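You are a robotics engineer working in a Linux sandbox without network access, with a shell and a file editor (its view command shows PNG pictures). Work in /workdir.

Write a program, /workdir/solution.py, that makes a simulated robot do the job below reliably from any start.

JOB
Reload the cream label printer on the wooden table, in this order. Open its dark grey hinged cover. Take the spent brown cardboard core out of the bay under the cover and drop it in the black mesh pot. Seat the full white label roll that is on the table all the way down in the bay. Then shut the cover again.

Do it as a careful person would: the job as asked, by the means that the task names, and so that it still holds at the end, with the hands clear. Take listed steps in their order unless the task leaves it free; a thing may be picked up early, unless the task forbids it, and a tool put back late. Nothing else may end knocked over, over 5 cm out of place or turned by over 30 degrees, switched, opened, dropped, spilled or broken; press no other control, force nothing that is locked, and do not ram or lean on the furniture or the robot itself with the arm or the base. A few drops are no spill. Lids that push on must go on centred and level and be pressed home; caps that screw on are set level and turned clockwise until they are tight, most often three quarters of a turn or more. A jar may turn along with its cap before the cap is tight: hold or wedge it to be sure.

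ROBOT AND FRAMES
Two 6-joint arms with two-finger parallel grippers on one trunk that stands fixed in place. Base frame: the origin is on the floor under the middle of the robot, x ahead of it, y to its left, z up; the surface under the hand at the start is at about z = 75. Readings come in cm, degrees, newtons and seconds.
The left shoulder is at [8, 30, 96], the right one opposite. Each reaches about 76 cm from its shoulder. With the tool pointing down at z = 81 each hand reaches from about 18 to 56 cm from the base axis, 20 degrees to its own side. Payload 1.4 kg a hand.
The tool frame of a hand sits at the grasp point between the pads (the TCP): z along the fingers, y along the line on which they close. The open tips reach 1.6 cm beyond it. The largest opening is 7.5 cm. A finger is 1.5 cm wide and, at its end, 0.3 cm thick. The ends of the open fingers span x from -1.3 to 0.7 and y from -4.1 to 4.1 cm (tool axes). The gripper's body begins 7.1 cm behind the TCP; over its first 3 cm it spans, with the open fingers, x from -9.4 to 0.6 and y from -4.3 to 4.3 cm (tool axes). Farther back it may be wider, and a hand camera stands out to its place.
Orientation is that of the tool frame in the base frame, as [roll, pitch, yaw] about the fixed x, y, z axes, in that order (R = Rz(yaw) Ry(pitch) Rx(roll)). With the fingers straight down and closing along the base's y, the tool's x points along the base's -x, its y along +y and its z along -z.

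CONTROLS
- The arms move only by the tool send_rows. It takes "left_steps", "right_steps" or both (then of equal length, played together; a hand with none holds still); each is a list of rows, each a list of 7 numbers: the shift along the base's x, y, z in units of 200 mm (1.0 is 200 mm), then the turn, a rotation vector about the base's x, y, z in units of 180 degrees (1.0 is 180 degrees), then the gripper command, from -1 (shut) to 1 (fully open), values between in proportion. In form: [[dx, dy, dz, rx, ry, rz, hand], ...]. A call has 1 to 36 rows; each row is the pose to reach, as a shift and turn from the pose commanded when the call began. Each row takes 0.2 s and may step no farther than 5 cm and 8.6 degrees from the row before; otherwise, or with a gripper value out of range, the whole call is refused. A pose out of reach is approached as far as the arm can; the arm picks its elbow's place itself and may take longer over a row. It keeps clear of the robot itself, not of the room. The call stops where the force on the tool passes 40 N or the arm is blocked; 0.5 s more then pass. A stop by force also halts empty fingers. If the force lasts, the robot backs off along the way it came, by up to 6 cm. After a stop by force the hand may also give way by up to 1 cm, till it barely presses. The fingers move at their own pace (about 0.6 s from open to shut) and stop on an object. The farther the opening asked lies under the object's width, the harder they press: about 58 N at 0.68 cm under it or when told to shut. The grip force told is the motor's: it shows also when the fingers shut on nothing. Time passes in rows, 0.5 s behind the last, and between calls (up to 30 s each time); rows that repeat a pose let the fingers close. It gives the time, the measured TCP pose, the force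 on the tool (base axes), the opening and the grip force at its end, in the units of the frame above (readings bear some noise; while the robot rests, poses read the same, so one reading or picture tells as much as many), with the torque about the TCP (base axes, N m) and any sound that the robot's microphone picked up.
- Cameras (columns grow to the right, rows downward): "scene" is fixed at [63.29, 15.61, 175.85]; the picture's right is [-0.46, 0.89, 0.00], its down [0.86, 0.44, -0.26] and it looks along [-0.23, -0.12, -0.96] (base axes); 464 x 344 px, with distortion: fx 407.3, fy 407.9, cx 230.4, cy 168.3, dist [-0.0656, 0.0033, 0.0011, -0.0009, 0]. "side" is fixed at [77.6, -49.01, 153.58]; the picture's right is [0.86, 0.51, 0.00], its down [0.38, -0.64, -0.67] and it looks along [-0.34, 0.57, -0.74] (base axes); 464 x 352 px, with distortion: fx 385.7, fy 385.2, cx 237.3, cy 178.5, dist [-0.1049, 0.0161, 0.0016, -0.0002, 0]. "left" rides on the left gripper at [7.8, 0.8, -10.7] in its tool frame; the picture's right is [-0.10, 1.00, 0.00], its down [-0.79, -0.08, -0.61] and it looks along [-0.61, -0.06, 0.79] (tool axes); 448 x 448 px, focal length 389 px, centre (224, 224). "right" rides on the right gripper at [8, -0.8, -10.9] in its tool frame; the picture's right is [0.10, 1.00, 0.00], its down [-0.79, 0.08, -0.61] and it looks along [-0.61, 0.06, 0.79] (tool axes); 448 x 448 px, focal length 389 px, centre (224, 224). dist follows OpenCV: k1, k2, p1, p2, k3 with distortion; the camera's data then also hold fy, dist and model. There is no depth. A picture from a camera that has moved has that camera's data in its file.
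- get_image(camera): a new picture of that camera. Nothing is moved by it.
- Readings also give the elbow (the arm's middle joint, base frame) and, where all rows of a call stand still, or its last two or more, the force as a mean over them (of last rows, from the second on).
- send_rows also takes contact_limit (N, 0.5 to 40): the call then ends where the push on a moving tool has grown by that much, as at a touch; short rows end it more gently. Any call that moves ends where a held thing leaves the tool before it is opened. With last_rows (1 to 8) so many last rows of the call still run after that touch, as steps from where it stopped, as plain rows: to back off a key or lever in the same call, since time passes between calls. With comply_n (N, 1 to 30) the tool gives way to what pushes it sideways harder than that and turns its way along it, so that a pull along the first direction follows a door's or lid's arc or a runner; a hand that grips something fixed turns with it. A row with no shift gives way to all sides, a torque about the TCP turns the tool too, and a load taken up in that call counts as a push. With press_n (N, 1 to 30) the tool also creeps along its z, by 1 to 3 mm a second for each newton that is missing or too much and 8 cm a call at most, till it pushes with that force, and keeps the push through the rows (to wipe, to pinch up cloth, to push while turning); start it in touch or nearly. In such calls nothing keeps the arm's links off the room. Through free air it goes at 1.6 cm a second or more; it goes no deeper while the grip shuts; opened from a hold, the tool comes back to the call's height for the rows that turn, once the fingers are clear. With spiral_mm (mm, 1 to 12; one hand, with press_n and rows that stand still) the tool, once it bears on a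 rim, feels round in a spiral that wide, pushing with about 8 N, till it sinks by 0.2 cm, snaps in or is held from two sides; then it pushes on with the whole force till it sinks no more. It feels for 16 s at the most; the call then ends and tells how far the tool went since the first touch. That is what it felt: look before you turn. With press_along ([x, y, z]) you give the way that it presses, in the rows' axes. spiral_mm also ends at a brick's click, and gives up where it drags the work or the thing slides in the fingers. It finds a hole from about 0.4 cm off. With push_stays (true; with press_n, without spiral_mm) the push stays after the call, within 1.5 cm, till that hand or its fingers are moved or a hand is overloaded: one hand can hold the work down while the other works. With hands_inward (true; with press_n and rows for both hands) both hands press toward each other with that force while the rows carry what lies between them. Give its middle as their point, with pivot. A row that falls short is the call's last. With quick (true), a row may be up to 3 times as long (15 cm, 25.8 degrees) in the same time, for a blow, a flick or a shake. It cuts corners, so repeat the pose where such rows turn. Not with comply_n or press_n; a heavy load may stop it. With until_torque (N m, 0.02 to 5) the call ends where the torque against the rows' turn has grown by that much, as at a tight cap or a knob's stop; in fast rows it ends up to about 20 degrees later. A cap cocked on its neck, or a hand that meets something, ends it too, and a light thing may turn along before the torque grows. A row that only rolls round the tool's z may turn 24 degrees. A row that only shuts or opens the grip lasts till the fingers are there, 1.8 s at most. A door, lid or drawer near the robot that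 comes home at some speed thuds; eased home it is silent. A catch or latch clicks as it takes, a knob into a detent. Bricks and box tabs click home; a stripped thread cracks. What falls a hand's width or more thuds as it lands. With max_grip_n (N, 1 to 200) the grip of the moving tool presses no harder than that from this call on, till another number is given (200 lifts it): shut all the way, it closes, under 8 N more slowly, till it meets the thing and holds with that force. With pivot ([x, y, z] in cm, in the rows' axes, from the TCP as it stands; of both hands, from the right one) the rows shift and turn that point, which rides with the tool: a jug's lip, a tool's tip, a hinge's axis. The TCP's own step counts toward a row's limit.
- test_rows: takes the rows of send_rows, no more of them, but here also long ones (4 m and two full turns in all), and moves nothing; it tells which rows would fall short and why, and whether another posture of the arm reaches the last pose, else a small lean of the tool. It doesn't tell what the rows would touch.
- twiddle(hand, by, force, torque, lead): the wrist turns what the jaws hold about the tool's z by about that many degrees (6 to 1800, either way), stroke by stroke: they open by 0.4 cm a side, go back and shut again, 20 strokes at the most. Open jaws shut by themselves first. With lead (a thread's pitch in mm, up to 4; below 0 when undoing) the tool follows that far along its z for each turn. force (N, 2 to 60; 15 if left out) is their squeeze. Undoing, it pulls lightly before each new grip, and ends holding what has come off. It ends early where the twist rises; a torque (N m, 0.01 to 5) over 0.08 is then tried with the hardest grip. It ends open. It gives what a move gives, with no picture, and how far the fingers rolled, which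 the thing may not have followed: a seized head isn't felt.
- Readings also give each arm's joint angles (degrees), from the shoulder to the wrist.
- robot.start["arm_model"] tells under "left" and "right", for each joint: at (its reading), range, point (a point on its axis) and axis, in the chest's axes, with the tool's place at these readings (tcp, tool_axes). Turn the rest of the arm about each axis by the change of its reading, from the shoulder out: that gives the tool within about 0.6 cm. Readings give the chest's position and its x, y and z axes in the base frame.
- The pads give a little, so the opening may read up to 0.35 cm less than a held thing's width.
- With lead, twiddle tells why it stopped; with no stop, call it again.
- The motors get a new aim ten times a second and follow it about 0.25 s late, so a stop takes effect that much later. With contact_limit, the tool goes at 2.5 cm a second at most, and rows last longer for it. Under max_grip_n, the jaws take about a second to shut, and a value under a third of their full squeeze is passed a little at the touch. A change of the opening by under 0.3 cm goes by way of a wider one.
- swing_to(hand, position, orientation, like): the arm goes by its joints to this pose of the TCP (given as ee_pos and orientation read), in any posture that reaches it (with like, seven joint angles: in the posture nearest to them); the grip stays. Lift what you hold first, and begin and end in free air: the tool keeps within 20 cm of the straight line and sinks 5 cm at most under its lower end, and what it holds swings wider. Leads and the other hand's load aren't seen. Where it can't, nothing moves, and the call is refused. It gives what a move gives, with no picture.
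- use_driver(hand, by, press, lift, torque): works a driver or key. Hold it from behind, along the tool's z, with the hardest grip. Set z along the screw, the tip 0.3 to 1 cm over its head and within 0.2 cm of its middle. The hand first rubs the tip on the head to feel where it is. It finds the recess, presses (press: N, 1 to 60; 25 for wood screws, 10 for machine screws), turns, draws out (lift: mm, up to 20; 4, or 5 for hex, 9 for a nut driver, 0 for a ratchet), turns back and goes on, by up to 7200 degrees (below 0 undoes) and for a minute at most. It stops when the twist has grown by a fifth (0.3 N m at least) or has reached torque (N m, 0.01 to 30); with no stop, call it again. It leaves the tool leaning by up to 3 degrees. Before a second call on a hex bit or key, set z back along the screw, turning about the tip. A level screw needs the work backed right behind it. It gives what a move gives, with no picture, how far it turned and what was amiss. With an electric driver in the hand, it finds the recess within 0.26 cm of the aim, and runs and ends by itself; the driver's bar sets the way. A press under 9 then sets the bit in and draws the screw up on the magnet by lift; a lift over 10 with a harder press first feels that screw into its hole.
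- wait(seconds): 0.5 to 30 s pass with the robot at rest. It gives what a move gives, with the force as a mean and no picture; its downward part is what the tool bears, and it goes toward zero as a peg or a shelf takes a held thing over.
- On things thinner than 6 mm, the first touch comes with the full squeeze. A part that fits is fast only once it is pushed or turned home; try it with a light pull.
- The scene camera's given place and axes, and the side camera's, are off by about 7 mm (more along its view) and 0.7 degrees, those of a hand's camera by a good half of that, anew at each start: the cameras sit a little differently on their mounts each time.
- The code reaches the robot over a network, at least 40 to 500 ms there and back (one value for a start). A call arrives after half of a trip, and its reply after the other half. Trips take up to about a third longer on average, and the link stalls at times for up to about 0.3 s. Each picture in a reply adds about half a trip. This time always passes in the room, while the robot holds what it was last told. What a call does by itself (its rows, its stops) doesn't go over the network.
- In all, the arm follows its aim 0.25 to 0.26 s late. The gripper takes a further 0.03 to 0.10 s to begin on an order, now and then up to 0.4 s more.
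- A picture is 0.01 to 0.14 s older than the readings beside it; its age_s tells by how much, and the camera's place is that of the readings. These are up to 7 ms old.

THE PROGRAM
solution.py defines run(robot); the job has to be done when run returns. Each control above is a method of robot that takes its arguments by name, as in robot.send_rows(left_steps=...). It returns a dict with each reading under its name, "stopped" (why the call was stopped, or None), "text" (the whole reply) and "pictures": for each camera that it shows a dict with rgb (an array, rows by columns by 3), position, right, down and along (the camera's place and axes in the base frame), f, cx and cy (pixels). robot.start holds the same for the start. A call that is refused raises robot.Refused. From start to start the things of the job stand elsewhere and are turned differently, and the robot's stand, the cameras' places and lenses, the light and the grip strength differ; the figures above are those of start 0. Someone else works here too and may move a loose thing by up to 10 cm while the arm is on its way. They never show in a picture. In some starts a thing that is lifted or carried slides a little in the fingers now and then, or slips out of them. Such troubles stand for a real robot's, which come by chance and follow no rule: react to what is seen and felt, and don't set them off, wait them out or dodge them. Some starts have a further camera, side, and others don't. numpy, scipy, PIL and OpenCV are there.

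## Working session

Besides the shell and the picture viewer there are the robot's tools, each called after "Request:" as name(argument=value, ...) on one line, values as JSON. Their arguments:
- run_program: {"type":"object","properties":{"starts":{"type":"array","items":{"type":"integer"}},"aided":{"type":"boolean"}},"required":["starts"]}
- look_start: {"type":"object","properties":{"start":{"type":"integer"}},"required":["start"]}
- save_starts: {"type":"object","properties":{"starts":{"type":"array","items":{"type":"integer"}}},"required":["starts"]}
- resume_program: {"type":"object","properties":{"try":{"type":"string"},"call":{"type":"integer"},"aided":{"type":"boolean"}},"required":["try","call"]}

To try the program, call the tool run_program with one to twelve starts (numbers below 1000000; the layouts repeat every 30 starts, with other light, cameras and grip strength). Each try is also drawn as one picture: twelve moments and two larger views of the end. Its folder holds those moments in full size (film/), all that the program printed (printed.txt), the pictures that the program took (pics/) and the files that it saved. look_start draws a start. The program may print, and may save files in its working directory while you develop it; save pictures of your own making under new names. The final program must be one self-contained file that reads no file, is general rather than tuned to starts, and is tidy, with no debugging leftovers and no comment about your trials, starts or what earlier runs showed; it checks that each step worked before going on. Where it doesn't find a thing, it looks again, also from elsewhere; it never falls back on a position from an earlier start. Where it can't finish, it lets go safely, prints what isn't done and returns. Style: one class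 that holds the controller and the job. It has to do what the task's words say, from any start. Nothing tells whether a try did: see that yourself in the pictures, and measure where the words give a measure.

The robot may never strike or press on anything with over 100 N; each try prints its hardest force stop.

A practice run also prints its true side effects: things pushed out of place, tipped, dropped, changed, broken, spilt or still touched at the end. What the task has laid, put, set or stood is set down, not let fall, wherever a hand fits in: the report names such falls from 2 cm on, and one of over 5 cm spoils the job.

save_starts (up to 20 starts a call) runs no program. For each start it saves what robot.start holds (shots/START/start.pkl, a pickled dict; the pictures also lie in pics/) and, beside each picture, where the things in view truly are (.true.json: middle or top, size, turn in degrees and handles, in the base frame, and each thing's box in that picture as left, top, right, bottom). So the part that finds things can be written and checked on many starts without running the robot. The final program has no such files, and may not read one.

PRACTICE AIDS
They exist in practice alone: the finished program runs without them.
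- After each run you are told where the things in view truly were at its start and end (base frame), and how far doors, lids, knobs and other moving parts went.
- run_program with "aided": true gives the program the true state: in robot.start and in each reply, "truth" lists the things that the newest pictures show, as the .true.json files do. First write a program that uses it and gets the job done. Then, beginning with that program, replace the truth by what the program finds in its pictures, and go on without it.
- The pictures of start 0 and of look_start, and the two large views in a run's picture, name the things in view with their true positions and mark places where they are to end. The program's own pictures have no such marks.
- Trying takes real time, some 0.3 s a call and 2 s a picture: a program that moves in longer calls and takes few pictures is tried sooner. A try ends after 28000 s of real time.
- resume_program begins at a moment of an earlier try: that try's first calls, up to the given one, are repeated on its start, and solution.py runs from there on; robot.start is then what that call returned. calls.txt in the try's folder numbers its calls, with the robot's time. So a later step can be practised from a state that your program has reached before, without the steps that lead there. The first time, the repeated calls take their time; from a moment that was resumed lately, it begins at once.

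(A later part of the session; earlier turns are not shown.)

Request:
run_program(starts=[623601])

```text
start 623601: the program ran to its end; ended at 223 s after 123 calls; force stops 0; side effects: none; picture: runs/033_start623601/film.png
truly, at the start (base frame, cm): label printer lid middle [48.1, -2.0, 85.9], turned to -0.0 degrees (shut 0.0, open 105.0); pen pot middle [51.3, -20.1, 79.9], turned 78.0 degrees; label roll middle [50.0, 12.7, 79.0], turned -25.0 degrees; packing tape roll middle [44.9, 36.1, 81.0], turned -89.0 degrees; free end of the packing tape roll middle [44.8, 42.0, 79.1], turned to 0.0 degrees (shut -10.0, open 178.0); printer power switch middle [38.4, -6.4, 85.6], turned to 12.0 degrees (shut -12.0, open 12.0); print button middle [38.4, 2.2, 85.6], slid to -0.0 (shut 0.0, open 0.3); label printer middle [40.2, -2.0, 80.2], turned -90.0 degrees; label printer cord middle [63.3, -14.9, 78.5]; flat adapter box lid middle [78.7, 26.6, 79.8], turned to -0.0 degrees (shut 0.0, open 170.0); small flat box lid middle [71.3, 53.1, 78.4], turned to -0.0 degrees (shut 0.0, open 170.0); flat adapter box middle [78.7, 26.2, 77.4], turned -92.0 degrees; label printer plug middle [74.7, -9.9, 77.1], turned -86.0 degrees; small flat box middle [71.7, 53.1, 76.7], turned -90.0 degrees; long box lid middle [79.6, 40.4, 82.9], turned to -0.0 degrees (shut 0.0, open 170.0); gashed adapter box lid middle [78.6, 14.9, 79.8], turned to -0.0 degrees (shut 0.0, open 170.0)
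truly, at the end (base frame, cm): label printer lid middle [48.1, -2.0, 85.9], turned to -0.0 degrees (shut 0.0, open 105.0); spent label core middle [51.9, -20.1, 79.4], turned -99.0 degrees; pen pot middle [51.3, -20.1, 79.9], turned 78.0 degrees; label roll middle [48.1, -1.8, 81.0], turned -60.0 degrees; free end of the full spare tape roll middle [27.4, 79.0, 98.4], turned to 0.0 degrees (shut -10.0, open 178.0); packing tape roll middle [44.9, 36.1, 81.0], turned -89.0 degrees; full spare tape roll middle [26.0, 85.0, 98.4], turned -90.0 degrees; printer power switch middle [38.4, -6.3, 85.6], turned to 12.0 degrees (shut -12.0, open 12.0)
truly, parts that move: label printer lid turns from 0 (shut) to 105 (open) degrees: -0 at the start, -0 to 102 on the way, -0 at the end; free end of the packing tape roll turns from -10 (shut) to 178 (open) degrees: 0 at the start, 0 to 0 on the way, 0 at the end; printer power switch turns from -12 (shut) to 12 (open) degrees: 12 at the start, 12 to 12 on the way, 12 at the end; print button slides from 0 (shut) to 3 (open) mm: -0 at the start, -0 to -0 on the way, -0 at the end; flat adapter box lid turns from 0 (shut) to 170 (open) degrees: -0 at the start, -0 to -0 on the way, -0 at the end; small flat box lid turns from 0 (shut) to 170 (open) degrees: -0 at the start, -0 to -0 on the way, -0 at the end; long box lid turns from 0 (shut) to 170 (open) degrees: -0 at the start, -0 to -0 on the way, -0 at the end; gashed adapter box lid turns from 0 (shut) to 170 (open) degrees: -0 at the start, -0 to -0 on the way, -0 at the end
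The core is in the pot, the roll is seated and the cover is shut.
```

```bash
sed -n 1,620p /workdir/solution.py
```

```text
"""Reloads the label printer: cover open, core into the pot, new roll in, cover shut.

Lengths are in cm and angles in degrees unless a name says otherwise. Things are found by
fitting simple solids to the edges in a picture. In a hand camera the same fit also tells
how far the hand is truly turned from its reading, and that is allowed for in every move.
"""
from collections import namedtuple

import cv2
import numpy as np
from scipy.spatial.transform import Rotation

# ---------------------------------------------------------------- geometry

UP = np.array([0.0, 0.0, 1.0])
EYE = np.eye(3)


def vec(*values):
    return np.array(values, float)


def unit(v):
    return v / np.maximum(np.linalg.norm(v, axis=-1, keepdims=True), 1e-9)


def turn(rotvec):
    """Rotation matrix of a rotation vector in degrees."""
    return cv2.Rodrigues(np.radians(np.asarray(rotvec, float)))[0]


def turn_of(matrix):
    """Rotation vector in degrees of a rotation matrix."""
    return Rotation.from_matrix(matrix).as_rotvec(degrees=True)


def heading_of(direction):
    return np.degrees(np.arctan2(direction[1], direction[0]))


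def tool_axes(heading, lean):
    """Fingers down, closing level, their tips leaning out along the heading."""
    return turn([0, 0, heading]) @ turn([0, -lean, 0]) @ np.diag([-1.0, 1.0, -1.0])


def interpolate(start, goals, step):
    """Poses on straight lines from the start through the goals, no more than `step` apart."""
    poses = []
    for (a, a_axes), (b, b_axes) in zip([start, *goals], goals):
        swing = turn_of(b_axes @ a_axes.T)
        count = int(max(np.linalg.norm(b - a) / step, np.linalg.norm(swing) / min(7.0, 4 * step))) + 1
        poses += [(a + (b - a) * k / count, turn(swing * k / count) @ a_axes) for k in range(1, count + 1)]
    return poses


# ---------------------------------------------------------------- edge fitting

# A box, or a cylinder about its z, with half sizes. Only solids that are `traced` give edges.
Solid = namedtuple('Solid', 'round axes centre half bevel colour traced')
View = namedtuple('View', 'rgb position axes lens mask')
Edges = namedtuple('Edges', 'owner local normal contrast')

HUE_GAIN = 2.0
GREY_TINT = vec(1, 1.14, 1.28)
COLOURS = {'wood': (135, 95, 25), 'cream': (132, 148, 175), 'shade': (72, 84, 100), 'grey': (45, 58, 75),
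           'black': (25, 25, 30), 'green': (15, 105, 80), 'white': (150, 160, 185), 'pale': (138, 148, 124),
           'card': (110, 88, 70), 'hollow': (50, 38, 30), 'wall': (105, 120, 145)}


def box(frame, low, high, colour, bevel=0.0, traced=True):
    axes, origin = frame
    low, high = np.array(low, float), np.array(high, float)
    return Solid(False, axes, origin + axes @ (low + high) / 2, (high - low) / 2, bevel, colour, traced)


def cylinder(frame, radius, low, high, colour, traced=True):
    axes, origin = frame
    return Solid(True, axes, origin + axes[:, 2] * (low + high) / 2,
                 vec(radius, radius, (high - low) / 2), 0.0, colour, traced)


def white_balance(rgb):
    """Gains that give a picture's greys, which is all that is far bluer than the wood, their usual tint."""
    colours = cv2.blur(rgb, (5, 5))[::2, ::2].reshape(-1, 3) + 1.0
    colours = colours[colours.sum(1) >= np.percentile(colours.sum(1), 10)]
    blueness = colours[:, 2] / colours[:, 0]
    greys = colours[blueness >= min(3.2 * np.percentile(blueness, 12), np.percentile(blueness, 90))]
    gains = GREY_TINT / np.median(greys / greys[:, :1], 0)
    return gains / gains.mean()


def make_view(picture):
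    lens = (picture['f'], picture.get('fy', picture['f']), picture['cx'], picture['cy'],
            picture.get('dist', np.zeros(5)))
    axes = np.array([picture['right'], picture['down'], picture['along']], float)
    rgb = cv2.GaussianBlur((picture['rgb'] * white_balance(picture['rgb'])).astype(np.float32), (0, 0), 0.7)
    return View(rgb, np.array(picture['position'], float), Rotation.from_matrix(axes).as_matrix(),
                lens, np.ones(rgb.shape[:2], np.float32))


def project(view, points):
    fx, fy, cx, cy, (k1, k2, p1, p2, k3) = view.lens
    seen = (points - view.position) @ view.axes.T
    x, y = np.moveaxis(np.clip(seen[..., :2] / np.maximum(seen[..., 2:], 0.1), -1.2, 1.2), -1, 0)
    r = x * x + y * y
    gain = 1 + r * (k1 + r * (k2 + r * k3))
    return np.stack([fx * (x * gain + 2 * p1 * x * y + p2 * (r + 2 * x * x)) + cx,
                     fy * (y * gain + p1 * (r + 2 * y * y) + 2 * p2 * x * y) + cy], -1)


def sample(image, pixels):
    """Image values at pixel positions of any shape; zero outside the image."""
    flat = pixels.reshape(-1, 2).astype(np.float32)
    grid = np.concatenate([flat, np.zeros((-len(flat) % 256 + 256, 2), np.float32)]).reshape(-1, 256, 2)
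    values = cv2.remap(image, grid, None, cv2.INTER_LINEAR)
    return values.reshape(-1, *image.shape[2:])[:len(flat)].reshape(pixels.shape[:-1] + image.shape[2:])


def ray_depths(solid, origin, rays):
    """How far each ray goes until it meets the solid; infinite where it misses."""
    start = solid.axes.T @ (origin - solid.centre)
    rays = rays @ solid.axes + 1e-9
    half = solid.half - 0.3 * solid.bevel
    a, b = (-half - start) / rays, (half - start) / rays
    enter, leave = np.minimum(a, b).max(1), np.maximum(a, b).min(1)
    if solid.round:
        square = (rays[:, :2] ** 2).sum(1)
        middle = -(rays[:, :2] @ start[:2]) / square
        spread = middle ** 2 - (start[:2] @ start[:2] - half[0] ** 2) / square
        root = np.sqrt(np.maximum(spread, 0))
        enter = np.maximum(enter, middle - root)
        leave = np.where(spread > 0, np.minimum(leave, middle + root), -np.inf)
    return np.where((enter < leave) & (enter > 0), enter, np.inf)


def outline(solid, eye, spacing):
    """Points on the solid's outline as seen from the eye, and their outward directions (own axes)."""
    eye = solid.axes.T @ (eye - solid.centre)
    points, tangents, outward = [], [], []

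    def along(half):
        count = max(2, int(2 * half / spacing))
        return (np.arange(count) + 0.5) / count * 2 * half - half

    if solid.round:
        radius, _, height = solid.half
        angles = along(np.pi * radius) / radius
        ring = np.stack([np.cos(angles), np.sin(angles), 0 * angles], 1)
        for end in (-1, 1):
            rim = ring[(ring @ eye > radius) != (end * eye[2] > height)]
            points.append(rim * radius + end * height * UP)
            tangents.append(np.cross(UP, rim))
            outward.append(rim + end * UP)
        if height > spacing and np.hypot(*eye[:2]) > radius:
            for side in (-1, 1):
                angle = np.arctan2(eye[1], eye[0]) + side * np.arccos(radius / np.hypot(*eye[:2]))
                out = vec(np.cos(angle), np.sin(angle), 0)
                points.append(out * radius + along(height)[:, None] * UP)
                tangents.append(0 * points[-1] + UP)
                outward.append(0 * points[-1] + out)
    else:
        inner = solid.half - solid.bevel
        for k, i, j in ((0, 1, 2), (1, 2, 0), (2, 0, 1)):
            for si, sj in ((1, 1), (1, -1), (-1, 1), (-1, -1)):
                if (si * eye[i] > solid.half[i]) != (sj * eye[j] > solid.half[j]) and inner[k] > spacing / 3:
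                    out = si * EYE[i] + sj * EYE[j]
                    points.append(out * inner + along(inner[k])[:, None] * EYE[k])
                    tangents.append(0 * points[-1] + EYE[k])
                    outward.append(0 * points[-1] + out)
    points, tangents, outward = (np.concatenate(part + [np.zeros((0, 3))]) for part in (points, tangents, outward))
    normal = unit(np.cross(points - eye, tangents))
    normal *= np.sign((normal * outward).sum(1))[:, None]
    return points + solid.bevel * normal, normal


def place(solids, owner, local):
    axes = np.array([s.axes for s in solids])[owner]
    return np.einsum('nij,nj->ni', axes, local) + np.array([s.centre for s in solids])[owner]


def find_edges(view, solids):
    """The outline points that the view should show, each with the change of colour across it."""
    pixel = np.array([np.linalg.norm(s.centre - view.position) / view.lens[0] for s in solids])
    parts = [(k, *outline(s, view.position, max(0.3, 3 * pixel[k]))) for k, s in enumerate(solids) if s.traced]
    owner = np.concatenate([np.full(len(points), k) for k, points, _ in parts])
    local, normal = (np.concatenate([part[i] for part in parts]) for i in (1, 2))
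    step = normal * (0.1 + pixel[owner])[:, None]
    inside, outside = (place(solids, owner, local + sign * step) for sign in (-1, 1))
    rays = unit(np.concatenate([inside, outside]) - view.position)
    on_table = (rays[:, 2] < 0) & (view.position[0] + rays[:, 0] * (TABLE - view.position[2]) / rays[:, 2] < TABLE_END)
    depths = np.array([ray_depths(s, view.position, rays) for s in solids]
                      + [np.where(on_table, 1e3, np.inf), np.full(len(rays), 2e3)])
    near, far = np.split(depths.argmin(0), 2)
    shades = np.log(np.array([COLOURS[s.colour] for s in solids] + [COLOURS['wood'], COLOURS['wall']]) + 15.0)
    contrast = shades[far] - shades[near]
    a, b = project(view, inside), project(view, outside)
    keep = ((near == owner) & (np.linalg.norm(contrast, axis=1) > 0.25) & (sample(view.mask, a) > 0.99)
            & (sample(view.mask, b) > 0.99)
            & (np.split(depths.min(0), 2)[1] > np.linalg.norm(outside - view.position, axis=1) - 0.6))
    return Edges(owner[keep], local[keep], unit(b - a)[keep], contrast[keep])


def likeness(change, contrast):
    """How much of a change of colour goes the way of the contrast, less where it also goes otherwise."""
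    match = (change * unit(contrast)).sum(-1)
    return match * np.abs(match) / (np.linalg.norm(change, axis=-1) + 1e-6)


def hue_of(shades):
    return shades - shades.mean(-1, keepdims=True)


def edge_profiles(view, edges, pixels, reach):
    """How much like its edge the picture looks at each pixel step across each outline point."""
    offsets = np.arange(-reach - 3, reach + 4)
    spots = pixels[:, None] + offsets[None, :, None] * edges.normal[:, None]
    colour, known = sample(view.rgb, spots), sample(view.mask, spots) > 0.99
    change = (colour[:, 4:-2] - colour[:, 2:-4]) / ((colour[:, 6:] + colour[:, :-6]) / 2 + 15)
    contrast = edges.contrast[:, None]
    tinted = np.linalg.norm(hue_of(contrast), axis=-1) > 0.2        # shade may swap light and dark, but not hues
    match = np.maximum(likeness(change, contrast), HUE_GAIN * likeness(hue_of(change), hue_of(contrast)) * tinted)
    return offsets[3:-3], np.maximum(match, 0) * known[:, 6:] * known[:, :-6]


def edge_support(view, solids):
    """For each outline point, its solid and how well the picture bears it out, from 0 to 1."""
    edges = find_edges(view, solids)
    if not len(edges.owner):
        return edges.owner, np.zeros(0)
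    _, match = edge_profiles(view, edges, project(view, place(solids, edges.owner, edges.local)), 5)
    best = match[:, 4:7].max(1)
    return edges.owner, np.clip(best / 0.15, 0, 1) * (best / (match.max(1) + 1e-6)) ** 2


def refine(scene, x, prior, spread, widths):
    """Moves the parameters x of scene(x) -> (view, solids) until the outlines lie on the edges."""
    x = np.array(x, float)
    for width in widths:
        view, solids = scene(x)
        edges = find_edges(view, solids)
        if len(edges.owner) < 8:
            break
        pixels = project(view, place(solids, edges.owner, edges.local))
        slopes = []
        for nudge in np.eye(len(x)) * 0.02:
            other, nudged = scene(x + nudge)
            shifted = project(other, place(nudged, edges.owner, edges.local)) - pixels
            slopes.append((shifted * edges.normal).sum(1) / 0.02)
        slopes = np.array(slopes).T
        offsets, match = edge_profiles(view, edges, pixels, int(3 * width) + 2)
        match = match ** 3 / (match ** 2 + 0.2 ** 2) * match / (match.max(1, keepdims=True) + 0.05)
        step = np.zeros(len(x))
        for _ in range(6):
            pull = match * np.exp(-0.5 * ((offsets - (slopes @ step)[:, None]) / width) ** 2)
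            total = pull.sum(1) + 1e-9
            weight = total / (total + 0.1) / (4 + width ** 2)
            step = np.linalg.solve(slopes.T @ (slopes * weight[:, None]) + np.diag(spread ** -2.0),
                                   slopes.T @ (weight * (pull @ offsets) / total) + (prior - x) / spread ** 2)
        x += step
    return x


def blurred_match(view, shade, edges, pixels, gap):
    """How well a blurred log picture bears out the edges at those pixels, and where it can tell."""
    across = edges.normal * gap
    known = sample(view.mask, pixels + 2 * across) * sample(view.mask, pixels - 2 * across) > 0.99
    change = sample(shade, pixels + across) - sample(shade, pixels - across)
    match = (change * unit(edges.contrast)).sum(-1)
    return np.tanh(match / 0.4) * np.abs(match) / (np.linalg.norm(change, axis=-1) + 1e-6) * known, known


def best_guesses(scene, prior, spread, count):
    """Parameters drawn round the prior whose outlines lie best on the picture's blurred edges."""
    view, solids = scene(prior)
    edges = find_edges(view, solids)
    if len(edges.owner) < 8:
        return []
    edges = Edges(*(part[::1 + len(edges.owner) // 120] for part in edges))
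    pixels = project(view, place(solids, edges.owner, edges.local))
    slopes = []
    for nudge in np.diag(spread) * 0.1:
        other, nudged = scene(prior + nudge)
        slopes.append((project(other, place(nudged, edges.owner, edges.local)) - pixels) * 10)
    draws = np.random.default_rng(0).normal(size=(4000, len(prior)))
    shifts = np.einsum('dk,knc->dnc', draws, np.array(slopes))
    blur = np.clip(shifts.std() / 8, 1.5, 6)
    shade = cv2.GaussianBlur(np.log(view.rgb + 15), (0, 0), blur)
    score = blurred_match(view, shade, edges, pixels + shifts, blur)[0].mean(1) - 0.01 * (draws ** 2).sum(1)
    guesses = []
    for _ in range(count):
        k = score.argmax()
        guesses.append(prior + draws[k] * spread)
        score[np.abs(shifts.mean(1) - shifts[k].mean(0)).max(1) < 2 * blur] = -np.inf
    return guesses


def fit(scene, prior, spread):
    """The best fitting parameters near the prior, and the share of the outline that is seen there."""
    prior, spread = np.array(prior, float), np.array(spread, float)
    results = []
    starts = [(guess, (8, 5, 3, 2)) for guess in [prior] + best_guesses(scene, prior, spread, 3)]
    for guess, widths in starts + [(prior, (3, 2))]:
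        x = refine(scene, guess, prior, spread, widths)
        support = edge_support(*scene(x))[1]
        results.append((support.sum() / (len(support) + 20) - 0.005 * (((x - prior) / spread) ** 2).sum(), x))
    x = refine(scene, max(results, key=lambda result: result[0])[1], prior, spread, (2, 1.5, 1.5))
    support = edge_support(*scene(x))[1]
    return x, support.sum() / max(len(support), 25)


# ---------------------------------------------------------------- the things
< truncated lines 312-337 >
...[box(cover, (-12.68, -7, -0.3), (0, 7, 0.3), 'grey', 0.18),
            box(cover, (-12.5, -2.2, 0.2), (-11.7, 2.2, 1.9), 'grey', 0.18),
            box(frame, (-13.2, -7.5, 2.1), (-x, 7.5, RIM), 'cream', 0.26),
            box(frame, (-x - 0.5, y, 2.1), (6.67, 7.5, RIM), 'cream', 0.26),
            box(frame, (-x - 0.5, -7.5, 2.1), (6.67, -y, RIM), 'cream', 0.26),
            box(frame, (x, -y - 0.5, 2.1), (6.67, y + 0.5, RIM), 'cream', 0.26),
            box(frame, (-x, -y, 0), (x, y, BAY_FLOOR), 'black'),
            box(frame, (-13.1, -7.4, 0), (6.6, 7.4, 1.9), 'grey', traced=False),
            box(frame, (-22.6, -4.5, 0), (-13.2, 4.5, 4.25), 'grey', 0.2),
            box(frame, (-10.77, 3.0, 10.3), (-8.83, 5.4, 10.95), 'green', 0.2),
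            box(frame, (-10.6, -5.6, 10.3), (-9.0, -3.1, 11.02), 'black', 0.2),
            box(frame, (-10.2, -0.37, 10.45), (-9.8, 0.37, 10.52), 'black')] + lining


def hides_bay(view, frame):
    """True if the view shows one even face where the shut cover lies. Its edges alone are those of the open bay too."""
    axes, origin = cover_frame(frame, 0)
    grid = np.stack(np.meshgrid(np.linspace(-11, -1.5, 8), np.linspace(-6.2, 6.2, 9), [0.3]), -1).reshape(-1, 3)
    pixels = project(view, origin + grid @ axes.T)
    shades = np.log(sample(view.rgb, pixels)[sample(view.mask, pixels) > 0.99] + 15)
    return len(shades) > 10 and np.mean(np.abs(shades - np.median(shades, 0)).max(1) < 0.18) > 0.75


def thing_solids(name, frame):
    radius, length = RADIUS[name], LENGTH[name]
    if name == 'pot':
        return [cylinder(frame, radius, -length, 0, 'black')]
    core = [cylinder(frame, RADIUS['core'], -length, 0, 'card'),
            *(cylinder(frame, 1.2, end - 0.02, end + 0.02, 'hollow') for end in (0, -length))]
    if name == 'core':
        return core
    return [cylinder(frame, radius, 0.25 - length, -0.25, 'white'), cylinder(frame, radius, -0.25, -0.05, 'pale'),
            cylinder(frame, radius, 0.05 - length, 0.25 - length, 'pale')] + core


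def middle(name, frame):
    return frame[1] - frame[0][:, 2] * LENGTH[name] / 2


def tilt(frame):
    return np.degrees(np.arccos(np.clip(frame[0][2, 2], -1, 1)))


def lowest(name, frame):
    angle = np.radians(tilt(frame))
    return middle(name, frame)[2] - abs(np.cos(angle)) * LENGTH[name] / 2 - np.sin(angle) * RADIUS[name]


def moved(name, frame, shift, rotvec):
    """The frame after a shift and a turn about the thing's middle."""
    axes = turn(rotvec) @ frame[0]
    return axes, middle(name, frame) + shift + axes[:, 2] * LENGTH[name] / 2


def resting(name, x, y, floor, lying=None):
    """The frame of a thing that stands on a floor, or lies on it along a heading."""
    if lying is None:
        return EYE, vec(x, y, floor + LENGTH[name])
    axes = turn([0, 0, lying]) @ turn([0, 90, 0])
    return axes, vec(x, y, floor + RADIUS[name]) + axes[:, 2] * LENGTH[name] / 2


def untraced(solids):
    return [solid._replace(traced=False) for solid in solids]


def looks_like(name, colours):
    """Which of the colours could be those of the thing."""
    low, high = BLUE_TO_RED[name]
    return (colours[..., 2] > low * colours[..., 0]) & (colours[..., 2] < high * colours[..., 0])


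def share_in_sight(view, name, frame, others):
    """The share of a thing's bulk that the view shows, unhidden and in the thing's colour."""
    steps = np.linspace(-1, 1, 5)
    grid = np.stack(np.meshgrid(steps, steps, steps), -1).reshape(-1, 3)
    points = middle(name, frame) + (grid * vec(RADIUS[name], RADIUS[name], LENGTH[name]) * 0.42) @ frame[0].T
    rays, pixels = points - view.position, project(view, points)
    free = np.min([ray_depths(solid, view.position, rays) for solid in others], 0) > 1
    return np.mean(free * sample(view.mask, pixels) * looks_like(name, sample(view.rgb, pixels)))


def search(view, solids_at, low, high):
    """The places (x, y) in an area where the outline of solids_at(x, y) lies best on edges."""
    side, scores, places = 8.0, [], []
    steps = np.arange(-side / 2, side / 2, 0.4)
    shifts = np.stack([*np.meshgrid(steps, steps), np.zeros((len(steps),) * 2)], -1).reshape(-1, 3)
    shades = {}
    for x in np.arange(low[0] + side / 2, high[0] + side / 2, side):
        for y in np.arange(low[1] + side / 2, high[1] + side / 2, side):
            solids = solids_at(x, y)
            edges = find_edges(view._replace(mask=np.ones_like(view.mask)), solids)
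            if len(edges.owner) < 15:
                continue
            edges = Edges(*(part[::1 + len(edges.owner) // 90] for part in edges))
            blur = max(1, round(0.25 * view.lens[0] / np.linalg.norm(solids[0].centre - view.position)))
            if blur not in shades:
                shades[blur] = cv2.GaussianBlur(np.log(view.rgb + 15), (0, 0), blur)
            pixels = project(view, place(solids, edges.owner, edges.local) + shifts[:, None])
            match, known = blurred_match(view, shades[blur], edges, pixels, 1.3 * blur)
            scores.append(match.sum(1) / (0.5 * known.sum(1) + 0.5 * len(edges.owner) + 10))
            places.append(shifts[:, :2] + (x, y))
    if not scores:
        return []
    places, found = np.concatenate(places), []
    scores = np.concatenate(scores) * (places < high).all(1)
    while len(found) < 4 and scores.max() > 0.25:
        found.append((scores.max(), places[scores.argmax()]))
        scores[np.linalg.norm(places - found[-1][1], axis=1) < 2.5] = 0
    return found


def colour_map(view, height, low, high, cell=0.5):
    """The picture laid onto the cells of a level plane, and the place of each cell."""
    x, y = np.meshgrid(np.arange(low[0], high[0], cell), np.arange(low[1], high[1], cell), indexing='ij')
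    places = np.stack([x, y, 0 * x + height], -1)
    return sample(view.rgb, project(view, places)), places


def card_share(view, centre, radius):
    """The share of a level disc that broad patches of the core's colour cover in the view."""
    colours, places = colour_map(view, centre[2], centre - radius, centre + radius, 0.1)
    card = looks_like('core', colours) & (np.linalg.norm(places - centre, axis=-1) < radius)
    return cv2.morphologyEx(card.astype(np.uint8), cv2.MORPH_OPEN, np.ones((7, 7))).mean()


def find_printer(view, cover, low, high):
    """The printer's frame as one fixed camera sees it, or None. The green button gives the clue."""
    colours, places = colour_map(view, TABLE + 11, low, high)
    red, green, blue = np.moveaxis(colours, -1, 0)
    greenness = cv2.blur(np.minimum(green - red, 3 * (green - 0.9 * blue)) / (green + 30), (3, 3))
    shade = cv2.GaussianBlur(np.log(view.rgb + 15), (0, 0), 3)
    for _ in range(3):
        button = places.reshape(-1, 3)[greenness.argmax()] - 11 * UP
        greenness[np.linalg.norm(places[..., :2] - button[:2], axis=-1) < 4] = -1
        guesses = []
        for yaw in range(-180, 180, 6):
            axes = turn([0, 0, yaw])
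            origin = button - axes @ vec(-9.8, 4.2, 0)
            solids = printer_solids((axes, origin), cover)
            edges = find_edges(view, solids)
            match, _ = blurred_match(view, shade, edges, project(view, place(solids, edges.owner, edges.local)), 3)
            guesses.append((match.sum() / (len(match) + 30), *origin, yaw))
        x, seen = fit(lambda x: (view, printer_solids((turn([0, 0, x[3]]), x[:3]), cover)),
                      max(guesses)[1:], (1, 1, 1, 4))
        if seen > 0.6:
            return turn([0, 0, x[3]]), x[:3]
    return None


# ---------------------------------------------------------------- hand and arm

# In tool axes: the spot between the pads that the job's moves steer.
PAD = vec(-0.1, 0, 0.7)
FULL_OPENING = 7.5
# The outline of a finger as the hand's camera sees it, y counted outward from its pad.
FINGER = np.array([(0.7, 1.48, -3.2), (0.72, 0.64, -1.22), (0.65, 0.2, 1.57), (0.56, -0.03, 1.59),
                   (-0.52, -0.02, 1.61), (-1.91, -0.02, 0), (-4.14, 0.13, -2.5)])


def finger(points, opening, side):
    return (np.array(points, float) + (0, opening / 2, 0)) * (1, side, 1)


def camera_offset(view, opening):
    """How far a hand camera (view in tool axes) sits from its stated place, and how sure that is."""
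    points, ahead = [], []
    for side in (1, -1):
        corners = finger(FINGER, opening, side)
        for a, b, count in zip(corners, corners[1:], (8, 10, 2, 5, 7, 8)):
            points += list(a + (b - a) * (np.arange(count)[:, None] + 0.5) / count)
            ahead += [0.05 * side * unit(b - a)] * count
    points = np.array(points)
    tangent = unit(project(view, points + ahead) - project(view, points))
    normal = np.stack([-tangent[:, 1], tangent[:, 0]], 1)
    offset = np.zeros(3)
    for step, count, gap in ((0.1, 12, 2.5), (0.025, 6, 1.2), (0.008, 5, 0.8)):
        steps = np.arange(-count, count + 1) * step
        offsets = offset + np.stack(np.meshgrid(steps, steps, 2 * steps), -1).reshape(-1, 3) @ view.axes
        pixels = project(view, points - offsets[:, None])
        red = cv2.GaussianBlur(view.rgb[..., 0], (0, 0), 0.6 * gap)
        outside, inside = sample(red, pixels + gap * normal), sample(red, pixels - gap * normal)
        offset = offsets[np.sqrt(np.maximum(outside - inside, 0)).mean(1).argmax()]
    pixels = project(view, points - offset)
    outside, inside = (sample(view.rgb[..., 0], pixels + gap * normal) for gap in (2.5, -2.5))
    return offset, np.mean(outside > 1.25 * inside + 3)


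def hand_mask(view, opening):
    """One where a hand camera (view in tool axes) looks past its own gripper."""
    hulls = [np.array([(x, y, z) for x in (-9.4, 0.8) for y in (-8, 8) for z in (-6.3, -9)], float)]
    base = [(0.7, 3.2, -5.2), (0.7, 3.2, -7), (-6, 0.1, -4.6), (-8, 0.1, -7)]
    for side in (1, -1):
        hulls += [finger(FINGER[1:], opening, side), finger([FINGER[1], FINGER[0], FINGER[-1], *base], opening, side)]
    mask = np.ones(view.mask.shape, np.uint8)
    for hull in hulls:
        cv2.fillConvexPoly(mask, cv2.convexHull(project(view, hull).round().astype(np.int32)), 0)
    return cv2.erode(mask, np.ones((7, 7), np.uint8)).astype(np.float32)


def hand_hull(opening, camera):
    """Points of the hand, from the pad in tool axes, and the room that each should have."""
    corners = [(0.65, 0.2, 1.6, 0.7), (-0.5, 0.2, 1.6, 0.7), (0.7, 0.45, 0.2, 0.7), (-1.7, 0.45, 0.2, 0.7),
               (0.7, 0.65, -1.2, 0.8), (-2.9, 0.65, -1.2, 0.8), (0.7, 1.05, -2.2, 0.8), (0.7, 1.5, -3.2, 1),
               (-4.7, 1.2, -3.2, 1), (0.7, 3.3, -5, 1.3), (-6, 2.5, -5, 1.3), (-9.4, 3.1, -6.8, 1.6)]
    points = [finger([c[:3] for c in corners], opening, side) for side in (1, -1)]
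    points.append([(-9.4, 5, -9), (-9.4, -5, -9), (-9.4, 0, -7), (-4.4, 0, -13), (-4.4, 0, -19),
                   camera, camera * (0.5, 1, 1)])
    return np.concatenate(points) - PAD, np.array([c[3] for c in corners] * 2 + [1.5, 1.5, 1.5, 5, 6.5, 3.4, 2])


def distances(solid, points):
    """Distance of each point from the solid, negative inside."""
    local = np.abs((points - solid.centre) @ solid.axes)
    if solid.round:
        over = np.stack([np.hypot(local[..., 0], local[..., 1]), local[..., 2]], -1) - solid.half[1:]
    else:
        over = local - solid.half
    return np.linalg.norm(np.maximum(over, 0), axis=-1) + np.minimum(over.max(-1), 0)


Links = namedtuple('Links', 'base shoulder upper fore wrist to_wrist')


def arm_links(model, chest):
    point = np.array(model['point'], float) + chest
    roll = unit(np.array(model['axis'][6], float))
    centre = point[6] + roll * (roll @ (point[5] - point[6]))
    return Links(vec(*point[0, :2], point[1, 2]), np.linalg.norm(point[1, :2] - point[0, :2]),
                 np.linalg.norm(point[3] - point[1]), np.linalg.norm(point[4] - point[3]),
                 np.linalg.norm(centre - point[4]), np.array(model['tool_axes']) @ (centre - chest - model['tcp']))


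def reach_slack(links, tcp, axes):
    """The room, about in cm, that a tool pose leaves to a steady stretch, to the wrist's stops and to the trunk."""
    centre = tcp + axes @ links.to_wrist - links.base
    out = unit(centre * (1, 1, 0))
    across = np.cross(UP, out)
    aside = axes[:, 2] @ across
    link = unit(axes[:, 2] - aside * across)
    wrist = centre - links.wrist * link - links.shoulder * out
    span = np.linalg.norm(wrist)
    fold = np.arccos(np.clip((span ** 2 + links.fore ** 2 - links.upper ** 2) / (2 * span * links.fore), -1, 1))
    bend = np.degrees(np.arctan2(wrist[2], wrist @ out) - fold - np.arctan2(link[2], link @ out))
    roll = np.degrees(np.arccos(np.clip(np.cross(across, link) @ axes[:, 0], -1, 1)))
    return min(links.upper + links.fore - 3 - span, span - 16, (96 - bend) / 4, (108 - roll) / 4,
               (78 - abs(np.degrees(np.arcsin(np.clip(aside, -1, 1))))) / 4, centre[0] - 13, centre @ out - 17)


# ---------------------------------------------------------------- controller and job

HANDS = {'left': 1, 'right': -1}
AREA = (22, -52), (74, 52)      # where on the table things are looked for
SEEN, FOUND, SURE = 0.58, 0.7, 0.8      # shares of an outline: where a thing is expected, anywhere, beyond doubt
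CARRY = TABLE + RIM + 2.6       # the height at which a held thing's foot passes over everything
OVERHEAD = TABLE + 29           # the height at which the fingers pass over the open cover
GRIP_DEPTHS = {'core': (1.7, 1.3), 'roll': (1.7,)}
GRIP_FORCE = {'core': 28, 'roll': 52}
GRIP_OPENING = {'core': 4.8, 'roll': FULL_OPENING}
GRIP_PLAY = {'core': 0.25, 'roll': 0.14}        # how nearly the open fingers must be centred
DIP = 1.35                      # how far the pad may go under the rim of the pot or, round the roll, of the bay
MOST_SHIFT, MOST_SKEW = 3.5, 10.0       # a hand is never farther off its reading: the printer has been moved
HELD_UP = 1.0                   # a hand that stays this far short of where it is led has met something
TRIES = 6


class Reloader:
    """Steers both arms and does the job. Poses are those of the pad, as the cameras see them.

    A step that goes wrong raises RuntimeError. The hand then backs off, and the step begins
    again from what the cameras show.
    """

    def __init__(self, robot):
        self.robot = robot
        self.reading = robot.start
        self.fixed_cameras = [camera for camera in ('scene', 'side') if camera in robot.start['pictures']]
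        self.camera_shift = {}      # of each fixed camera, so that all agree on the printer's place
        self.camera = {}            # place and axes of each hand's camera on its gripper
        self.links = {hand: arm_links(robot.start['arm_model'][hand], np.array(robot.start['chest position']))
                      for hand in HANDS}
        self.aim = {hand: self.read_pose(hand) for hand in HANDS}
        self.opening = dict.fromkeys(HANDS, FULL_OPENING)
        # A hand is truly off its reading by shift and skew, and rests short of its aim by lag.
```

```bash
sed -n 310,340p /workdir/solution.py; sed -n 620,1010p /workdir/solution.py
```

```text
# ---------------------------------------------------------------- the things

TABLE, TABLE_END = 75.0, 92.0
# The printer's frame lies on the table under the middle of the bay, x towards the hinge.
RIM, BAY_FLOOR, BAY_HALF = 10.5, 2.0, vec(5.2, 4.8)
HINGE = vec(6.5, 0, 10.9)
TAB, TAB_WIDTH = vec(-12.1, 0, 1.15), 4.4       # in the cover's frame, from the hinge
COVER_OPEN = 103.0                              # just short of its stop
# The frame of a roll, core or pot lies in the middle of its upper end, z along its axis.
RADIUS = {'roll': 3.65, 'core': 1.47, 'pot': 4.0}
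LENGTH = {'roll': 8.0, 'core': 8.0, 'pot': 9.8}
POT_FLOOR = 0.4
BLUE_TO_RED = {'roll': (0.62, 1.8), 'core': (0.42, 0.95), 'pot': (0.0, 2.5)}      # wood has about 0.2


def cover_frame(frame, angle):
    axes, origin = frame
    return axes @ turn([0, angle, 0]), origin + axes @ HINGE


def printer_solids(frame, angle):
    """The printer with its cover, the first two solids, open by that angle."""
    cover, (x, y) = cover_frame(frame, angle), BAY_HALF
    lining = [box(frame, (*low, BAY_FLOOR), (*high, RIM - 0.6), 'shade', traced=False) for low, high in (
        ((-x - 0.1, -y), (0.02 - x, y)), ((x - 0.02, -y), (x + 0.1, y)),
        ((-x, -y - 0.1), (x, 0.02 - y)), ((-x, y - 0.02), (x, y + 0.1)))]
    return [box(cover, (-12.68, -7, -0.3), (0, 7, 0.3), 'grey', 0.18),
            box(cover, (-12.5, -2.2, 0.2), (-11.7, 2.2, 1.9), 'grey', 0.18),
            box(frame, (-13.2, -7.5, 2.1), (-x, 7.5, RIM), 'cream', 0.26),
            box(frame, (-x - 0.5, y, 2.1), (6.67, 7.5, RIM), 'cream', 0.26),
        # A hand is truly off its reading by shift and skew, and rests short of its aim by lag.
        self.shift, self.skew, self.lag = ({hand: np.zeros(3) for hand in HANDS} for _ in range(3))
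        self.printer = None
        self.cover = 0.0
        self.things = {}            # frames in the room
        self.held = {}              # for a hand, the thing's name and its frame in tool axes
        self.clutter = []
        self.roll_lifted = False

    # ------------------------------------------------------------ poses and moves

    def read_pose(self, hand):
        axes = Rotation.from_euler('xyz', self.reading[hand + '_orientation'], degrees=True).as_matrix()
        return np.array(self.reading[hand + '_ee_pos'], float), axes

    def pose(self, hand):
        tcp, axes = self.read_pose(hand)
        axes = turn(self.skew[hand]) @ axes
        return tcp + self.shift[hand] + axes @ PAD, axes

    def as_read(self, hand, pad, axes):
        return pad - axes @ PAD - self.shift[hand], turn(-self.skew[hand]) @ axes

    def slack(self, hand, pad, axes):
        return reach_slack(self.links[hand], *self.as_read(hand, pad, axes))

    def bearing(self, hand, spot):
        return heading_of(spot - self.links[hand].base)

    def reachable(self, hand, spot, axes, point=np.zeros(3)):
        """The pose that puts a point of the hand on the spot, leaning otherwise than asked only if it must."""
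        level = np.cross(turn([0, 0, self.bearing(hand, spot)])[:, 0], UP)
        for extra in sorted(range(-40, 61), key=abs):
            for leaned in (axes @ turn([0, -extra, 0]), turn(level * extra / 3) @ axes):
                if self.slack(hand, spot - leaned @ point, leaned) >= 0:
                    return spot - leaned @ point, leaned
        raise RuntimeError(f'the {hand} hand does not reach {spot.round()}')

    def play(self, hand, poses, **options):
        """Sends poses (as read) as rows."""
        grip = 2 * self.opening[hand] / FULL_OPENING - 1
        for first in range(0, len(poses), 36):
            part, (tcp, axes) = poses[first:first + 36], self.aim[hand]
            rows = [[*((p - tcp) / 20).tolist(), *(turn_of(a @ axes.T) / 180).tolist(), grip] for p, a in part]
            self.reading = self.robot.send_rows(**{hand + '_steps': rows}, **options)
            self.aim[hand] = self.read_pose(hand) if self.reading['stopped'] else part[-1]
            if self.reading['stopped']:
                raise RuntimeError(f'the {hand} arm was stopped: {self.reading["stopped"]}')
            if self.has_lost_hold(hand):
                raise RuntimeError(f'the {self.held[hand][0]} has slipped out of the fingers')

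    def move(self, hand, way, step):
        """Moves in straight lines through poses, by at most `step` a row."""
        goals = [self.as_read(hand, pad + self.lag[hand], axes) for pad, axes in way]
        poses = interpolate(self.aim[hand], goals, step)
        self.play(hand, poses + poses[-1:])

    def is_free(self, hand, way):
        """True unless the hand would run into something on that way."""
        if self.printer is None:
            return True
        start, (points, room) = self.pose(hand), hand_hull(self.reading[hand + '_opening'], self.camera[hand][0])
        hull = np.array([pad + points @ axes.T for pad, axes in [start] + interpolate(start, way, 1.0)])
        gaps = (np.min([distances(solid, hull) for solid in self.solids() + self.clutter], 0) - room).min(1)
        return gaps.min() > min(gaps[0] - 0.4, -0.8)

    def travel(self, hand, way, step=2.5):
        """A move through free air, over the top if need be, checked for having arrived."""
        if not self.is_free(hand, way):
            ends = self.pose(hand), way[-1]
            way = [self.reachable(hand, vec(*pad[:2], OVERHEAD), axes) for pad, axes in ends] + way[-1:]
            if not self.is_free(hand, way):
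                raise RuntimeError(f'there is no free way to {way[-1][0].round()}')
        self.lag[hand] = 0.8 * UP * (hand in self.held)
        for legs, askew in ((way, 5.5 if hand in self.held else 2.5), (way[-1:], 8)):
            self.move(hand, legs, step)
            pad, axes = self.pose(hand)
            if np.linalg.norm(pad - way[-1][0]) < 2.8 and np.linalg.norm(turn_of(axes @ way[-1][1].T)) < askew:
                return
            self.aim[hand] = self.read_pose(hand)       # rows count on from where the arm truly is
        raise RuntimeError(f'the {hand} arm falls short of {way[-1][0].round()}')

    def settle(self, hand, pad, axes, within, step=1.0, tries=5):
        """Goes to a pose and leads the soft arm until it, or what it holds, is there."""
        point = self.load_point(hand) if hand in self.held else np.zeros(3)
        for k in range(tries):
            self.move(hand, [(pad, axes)], step)
            now, now_axes = self.pose(hand)
            error = pad - now + (axes - now_axes) @ point
            if np.linalg.norm(error) < within:
                return
            if k > 1 and np.linalg.norm(error) > HELD_UP:
                raise RuntimeError(f'something holds up the {hand} hand at {now.round()}')
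            self.lag[hand] = np.clip(self.lag[hand] + 0.7 * error, (-1.5, -1.5, -1.8), (1.5, 1.5, 2.5))

    def set_opening(self, hand, opening):
        self.opening[hand] = opening
        self.play(hand, [self.aim[hand]] * 2, max_grip_n=200)

    def grip(self, hand, force):
        """Shuts the fingers with that force and gives the opening at which they come to rest."""
        self.opening[hand] = 0.0
        for _ in range(6):
            before = self.reading[hand + '_opening']
            self.play(hand, [self.aim[hand]] * 3, max_grip_n=force)
            if abs(self.reading[hand + '_opening'] - before) < 0.05:
                break
        return self.reading[hand + '_opening']

    def park(self, hand):
        """Lifts the hand and swings it out to its own side, out of the cameras' way."""
        side, (pad, axes) = HANDS[hand], self.pose(hand)
        home = self.links[hand].base * (1, 1, 0) + vec(18, 17 * side, TABLE + 25)
        lifted = vec(min(pad[0], 42), pad[1], max(pad[2], TABLE + 23))
        self.travel(hand, [self.reachable(hand, vec(*pad[:2], lifted[2]), axes), self.reachable(hand, lifted, axes),
                           self.reachable(hand, home, tool_axes(43 * side, 20))], 3.5)

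    def cramp(self, hand, pads, axes, opening, obstacles):
        """How short of room and of reach the hand is at those places."""
        points, room = hand_hull(opening, self.camera[hand][0])
        hull = np.array(pads)[:, None] + points @ axes.T
        gap = np.min([distances(solid, hull) for solid in obstacles + self.clutter] + [hull[..., 2] - TABLE], 0)
        slack = self.slack(hand, pads[0], axes)
        return (np.maximum(room - gap, 0) ** 2).max(0).sum() + 0.1 * max(0, 2 - slack) ** 2 + 20 * max(0, -slack)

    # ------------------------------------------------------------ what is known

    def set_printer(self, axes, origin):
        """Notes the printer's place. If it has moved, what was measured by it no longer holds."""
        if self.printer is not None and (np.linalg.norm(self.from_printer(origin)[:2]) > 1.2
                                         or np.linalg.norm(turn_of(axes @ self.printer[0].T)) > 3):
            self.shift, self.skew = ({hand: np.zeros(3) for hand in HANDS} for _ in range(2))
            self.things = {name: frame for name, frame in self.things.items() if not self.in_bay(name)}
        self.printer = axes, vec(*origin[:2], TABLE)

    def in_printer(self, x, y, z):
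        return self.printer[1] + self.printer[0] @ vec(x, y, z)

    def from_printer(self, spot):
        return self.printer[0].T @ (spot - self.printer[1])

    def on_cover(self, angle, point):
        axes, origin = cover_frame(self.printer, angle)
        return origin + axes @ point

    def facing(self):
        return heading_of(self.printer[0][:, 0])

    def in_bay(self, name):
        return all(np.abs(self.from_printer(middle(name, self.things[name]))[:2]) < BAY_HALF)

    def solids(self, *leave_out):
        """Everything that is known to be on the table, but for what is named."""
        solids = [] if 'printer' in leave_out else printer_solids(self.printer, self.cover)
        for name, frame in self.things.items():
            if name not in leave_out:
                solids += thing_solids(name, frame)
        return solids

    # ------------------------------------------------------------ looking

    def picture(self, camera):
        return self.robot.get_image(camera=camera)['pictures'][camera]

    def fixed_view(self, camera):
        view = make_view(self.picture(camera))
        return view._replace(position=view.position + self.camera_shift.get(camera, 0))

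    def calibrate(self, hand, picture):
        """Finds the hand camera's true place on the gripper from the fingers in its picture."""
        view, (tcp, axes) = make_view(picture), self.read_pose(hand)
        view = view._replace(position=axes.T @ (view.position - tcp), axes=view.axes @ axes)
        offset, seen = camera_offset(view, self.reading[hand + '_opening'])
        if hand not in self.camera or seen > self.camera[hand][2]:
            self.camera[hand] = view.position + offset, view.axes, seen

    def hand_view(self, hand):
        """A new picture of the hand's camera, as a view in tool axes."""
        view = make_view(self.picture(hand))
        view = view._replace(position=self.camera[hand][0], axes=self.camera[hand][1])
        return view._replace(mask=hand_mask(view, self.reading[hand + '_opening']))

    def placed(self, hand, view, shift, skew):
        """A view in tool axes as it stands in the room, and the solids of what the hand holds."""
        tcp, axes = self.read_pose(hand)
        tcp, axes = tcp + shift, turn(skew) @ axes
        load = []
        if hand in self.held:
            name, (own, top) = self.held[hand]
            load = untraced(thing_solids(name, (axes @ own, tcp + axes @ top)))
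        return view._replace(position=tcp + axes @ view.position, axes=view.axes @ axes.T), load

    def in_room(self, hand, view):
        return self.placed(hand, view, self.shift[hand], self.skew[hand])[0]

    def look_at_printer(self, hand, view, covers=None):
        """Corrects the hand's pose by the printer. False if it is not seen.

        With guesses of the cover's angle this is a first look, which also measures that angle.
        """
        others = untraced(self.solids('printer'))
        spread = [0.8] * 3 + [2.5] * 3 + [8] if covers else [0.4] * 3 + [1.2] * 3 + [0.5]

        def scene(x):
            placed, load = self.placed(hand, view, x[:3], x[3:6])
            return placed, printer_solids(self.printer, x[6]) + others + load

        best = FOUND if covers else SEEN, None
        for cover in covers or [self.cover]:
            x, seen = fit(scene, [*self.shift[hand], *self.skew[hand], cover], spread)
            placed, solids = scene(x)
            owner, support = edge_support(placed, solids)
            cover_seen = support[owner < 2].sum() / max(np.sum(owner < 2), 25) > 0.5
            if covers and not (cover_seen and (x[6] > 10 or hides_bay(placed, self.printer))):
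                continue
            if seen > best[0] and np.linalg.norm(x[:3]) < MOST_SHIFT and np.linalg.norm(x[3:6]) < MOST_SKEW:
                best = seen, x
            if best[0] > SURE:
                break
        if best[1] is None:
            return False
        self.shift[hand], self.skew[hand], self.cover = best[1][:3], best[1][3:6], best[1][6]
        return True

    def sight_printer(self, hand, pad, axes):
        """Looks at the printer and its cover from a pose and, failing that, from farther off."""
        for away in (vec(0, 0, 0), vec(-2, 0, 2), vec(-5, 3 * HANDS[hand], 4)):
            self.travel(hand, [self.reachable(hand, pad + self.printer[0] @ away, axes)])
            view = self.hand_view(hand)
            if self.look_at_printer(hand, view, [self.cover, 0, COVER_OPEN, 15, 30, 45, 60, 80]):
                return view
        raise RuntimeError(f'the {hand} camera does not make out the printer')

    def look_on_table(self, hand, view, name, spread):
        """Corrects the place of a thing on the table, and the hand's height and tilt. False if it is gone."""
        others, frame, shift, skew = untraced(self.solids(name)), self.things[name], self.shift[hand], self.skew[hand]

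        def result(x):
            return shift + x[3] * UP, skew + (*x[4:], 0), moved(name, frame, (*x[:2], 0), x[2] * UP)

        def scene(x):
            placed, load = self.placed(hand, view, *result(x)[:2])
            return placed, thing_solids(name, result(x)[2]) + others + load

        if len(find_edges(*scene(np.zeros(6))).owner) < 18:
            return True
        yaw = 8 * spread if tilt(frame) > 45 else 0.1
        x, seen = fit(scene, np.zeros(6), [spread, spread, yaw, min(spread, 0.6), 2.2 * spread, 2.2 * spread])
        if seen > SEEN:
            self.shift[hand], self.skew[hand], self.things[name] = result(x)
        return seen > SEEN

    def measure(self, view, name, guesses, spread, others, axes=EYE):
        """The frame of a thing near one of the guesses, likeliest first, or None. The spread is along the axes."""
        best = SEEN, None
        for guess in guesses:
            def frame(x):
                return moved(name, guess, axes @ x[:3], axes @ x[3:])

            x, seen = fit(lambda x: (view, thing_solids(name, frame(x)) + untraced(others)), np.zeros(6), spread)
            if seen > best[0]:
                best = seen + 0.05, frame(x)
            if seen > SURE + 0.05:
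                break
        return best[1]

    def look_at_load(self, hand, view):
        """Measures how the held thing sits in the fingers, where it may have slid or swung."""
        (name, (own, top)), (pad, axes) = self.load(hand), self.pose(hand)
        swings = [turn(axes[:, 1] * angle) for angle in (0, -12, 12, -30, 30)]
        guesses = [(swing @ own, pad + swing @ (top - pad)) for swing in swings]
        frame = self.measure(self.in_room(hand, view), name, guesses, [0.5, 0.12, 0.5, 1, 4, 1],
                             self.solids('pot'), axes)
        if frame is not None:
            self.held[hand] = name, (axes.T @ frame[0], axes.T @ (frame[1] - pad) + PAD)

    def look_inside(self, view, name, floor, others):
        """The frame of a thing that stands or leans on the floor of the bay or the pot, or None."""
        upright = resting(name, *floor)
        guesses = [upright]
        if name == 'core':
            guesses += [moved(name, upright, np.zeros(3), turn([0, 0, way])[:, 0] * 22) for way in range(0, 360, 60)]
        return self.measure(view, name, guesses, [1.1, 1.1, 0.35, 7, 7, 0.1], others)

    def look_in_bay(self, hand, name):
        """True if the thing is in the bay, whose frame is then known."""
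        side = HANDS[hand]
        self.things.pop(name, None)
        for x, y, z, heading in ((-5, 4, 7, 40), (-6, 1, 9, 10)):
            view = self.sight_printer(hand, self.in_printer(x, y * side, RIM + z),
                                      tool_axes(self.facing() - heading * side, 26))
            frame = self.look_inside(self.in_room(hand, view), name, self.in_printer(0, 0, BAY_FLOOR), self.solids())
            if frame is not None:
                self.things[name] = frame
                return True
        return False

    def look_in_pot(self, hand):
        """True if the core shows both in the pot's mouth and on its floor, so not just through the mesh."""
        for aside in (0, 25):
            if 'pot' not in self.things:
                self.find(hand, 'pot')
            top = self.things['pot'][1]
            axes = tool_axes(self.bearing(hand, top) + aside * HANDS[hand], 8)
            self.travel(hand, self.way_out(hand) + [self.reachable(hand, top + 5 * UP + 1.5 * axes[:, 0], axes)])
            view = self.hand_view(hand)
            if not self.look_on_table(hand, view, 'pot', 0.8):
                del self.things['pot']
                continue
            view, top = self.in_room(hand, view), self.things['pot'][1]
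            if all(card_share(view, top - depth * UP, RADIUS['pot'] - 0.6) > 0.04 for depth in (0, LENGTH['pot'])):
                return True
        return False

    def search_table(self, view, name):
        """Searches a view for the thing, standing or lying: how sure the best find is, and its frame."""
        grippers = [box(self.pose(hand)[::-1], (-9, -5, -18), (3, 5, -3), 'black') for hand in HANDS]
        others, best = untraced(self.solids(name) + grippers), (0.0, None)
        for lying in [None] if name == 'pot' else [None, *range(0, 180, 20)]:
            def frame(x):
                return resting(name, *x[:2], TABLE, None if lying is None else lying + x[2])

            def scene(x):
                return view._replace(position=view.position + x[3] * UP), thing_solids(name, frame(x)) + others

            for match, spot in search(view, lambda x, y: thing_solids(name, frame((x, y, 0))), *AREA):
                if (min(distances(solid, vec(*spot, TABLE + 1)) for solid in others + self.clutter) > RADIUS[name] - 1.5
                        and share_in_sight(view, name, frame((*spot, 0)), others) > 0.5):
                    x, seen = fit(scene, (*spot, 0, 0), (0.6, 0.6, 8, 0.4))
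                    sure = seen * min(1, 0.6 + 0.6 * match)
                    best = max(best, (sure, frame(x)), key=lambda found: found[0])
            if best[0] > SURE and lying is None:
                break
        return best

    def find(self, hand, name):
        """Finds a thing on the table with the fixed cameras, or else with the hand's from several places."""
        self.things.pop(name, None)
        best = FOUND, None
        for lookout in (*self.camera_shift, -5, -35, 20):
            if lookout in self.camera_shift:
                view = self.fixed_view(lookout)
            else:
                heading = lookout * HANDS[hand]
                spot = self.links[hand].base * (1, 1, 0) + turn([0, 0, heading]) @ vec(26, 0, TABLE + 24)
                self.travel(hand, self.way_out(hand) + [self.reachable(hand, spot, tool_axes(heading, 10))])
                view = self.in_room(hand, self.hand_view(hand))
            best = max(best, self.search_table(view, name), key=lambda found: found[0])
            if best[0] > SURE:
                break
        if best[1] is None:
            raise RuntimeError(f'the {name} is not to be seen')
        self.things[name] = best[1]

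    def find_clutter(self, view):
        """Yellow things, such as a roll of tape, as room that the hands keep out of."""
        colours, places = colour_map(view, TABLE + 8, *AREA)
        red, green, blue = np.moveaxis(colours, -1, 0)
        yellow = ((green > 0.84 * red) & (blue < 0.4 * green) & (green > 40)).astype(np.uint8)
        count, labels = cv2.connectedComponents(cv2.morphologyEx(yellow, cv2.MORPH_OPEN, np.ones((3, 3))))
        patches = [places[labels == label] for label in range(1, count)]
        self.clutter = [box((EYE, np.zeros(3)), (*spots.min(0)[:2] - 0.5, TABLE), (*spots.max(0)[:2] + 0.5, TABLE + 12),
                            'wood') for spots in patches if len(spots) > 40]

    def locate_printer(self):
        """Finds the printer with the fixed cameras, and sets them right by it. False if none sees it."""
        views = {camera: self.fixed_view(camera) for camera in self.fixed_cameras}
        finds = [(camera, find_printer(view, self.cover, *AREA)) for camera, view in views.items()]
        finds = [(camera, *frame) for camera, frame in finds if frame is not None]
        finds = [find for find in finds if np.linalg.norm(find[2] - finds[0][2]) < 6]
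        if not finds:
            return False
        cameras, axes, origins = zip(*finds)
        self.set_printer(Rotation.from_matrix(axes).mean().as_matrix(), np.mean(origins, 0))
        for camera, origin in zip(cameras, origins):
            self.camera_shift[camera] = self.camera_shift.get(camera, 0) + self.printer[1] - origin
        self.find_clutter(views[cameras[0]])
        return True

    def survey(self, hand):
        """Gets both hands out of the way and finds the printer, through a hand's camera if need be."""
        for each in HANDS:
            if each not in self.camera:
                self.calibrate(each, self.robot.start['pictures'][each])
        for each in HANDS:
            self.park(each)
            if self.camera[each][2] < 0.95:
                self.calibrate(each, self.picture(each))
        if self.locate_printer():
            return
        for y in (5, 20, -10):
```

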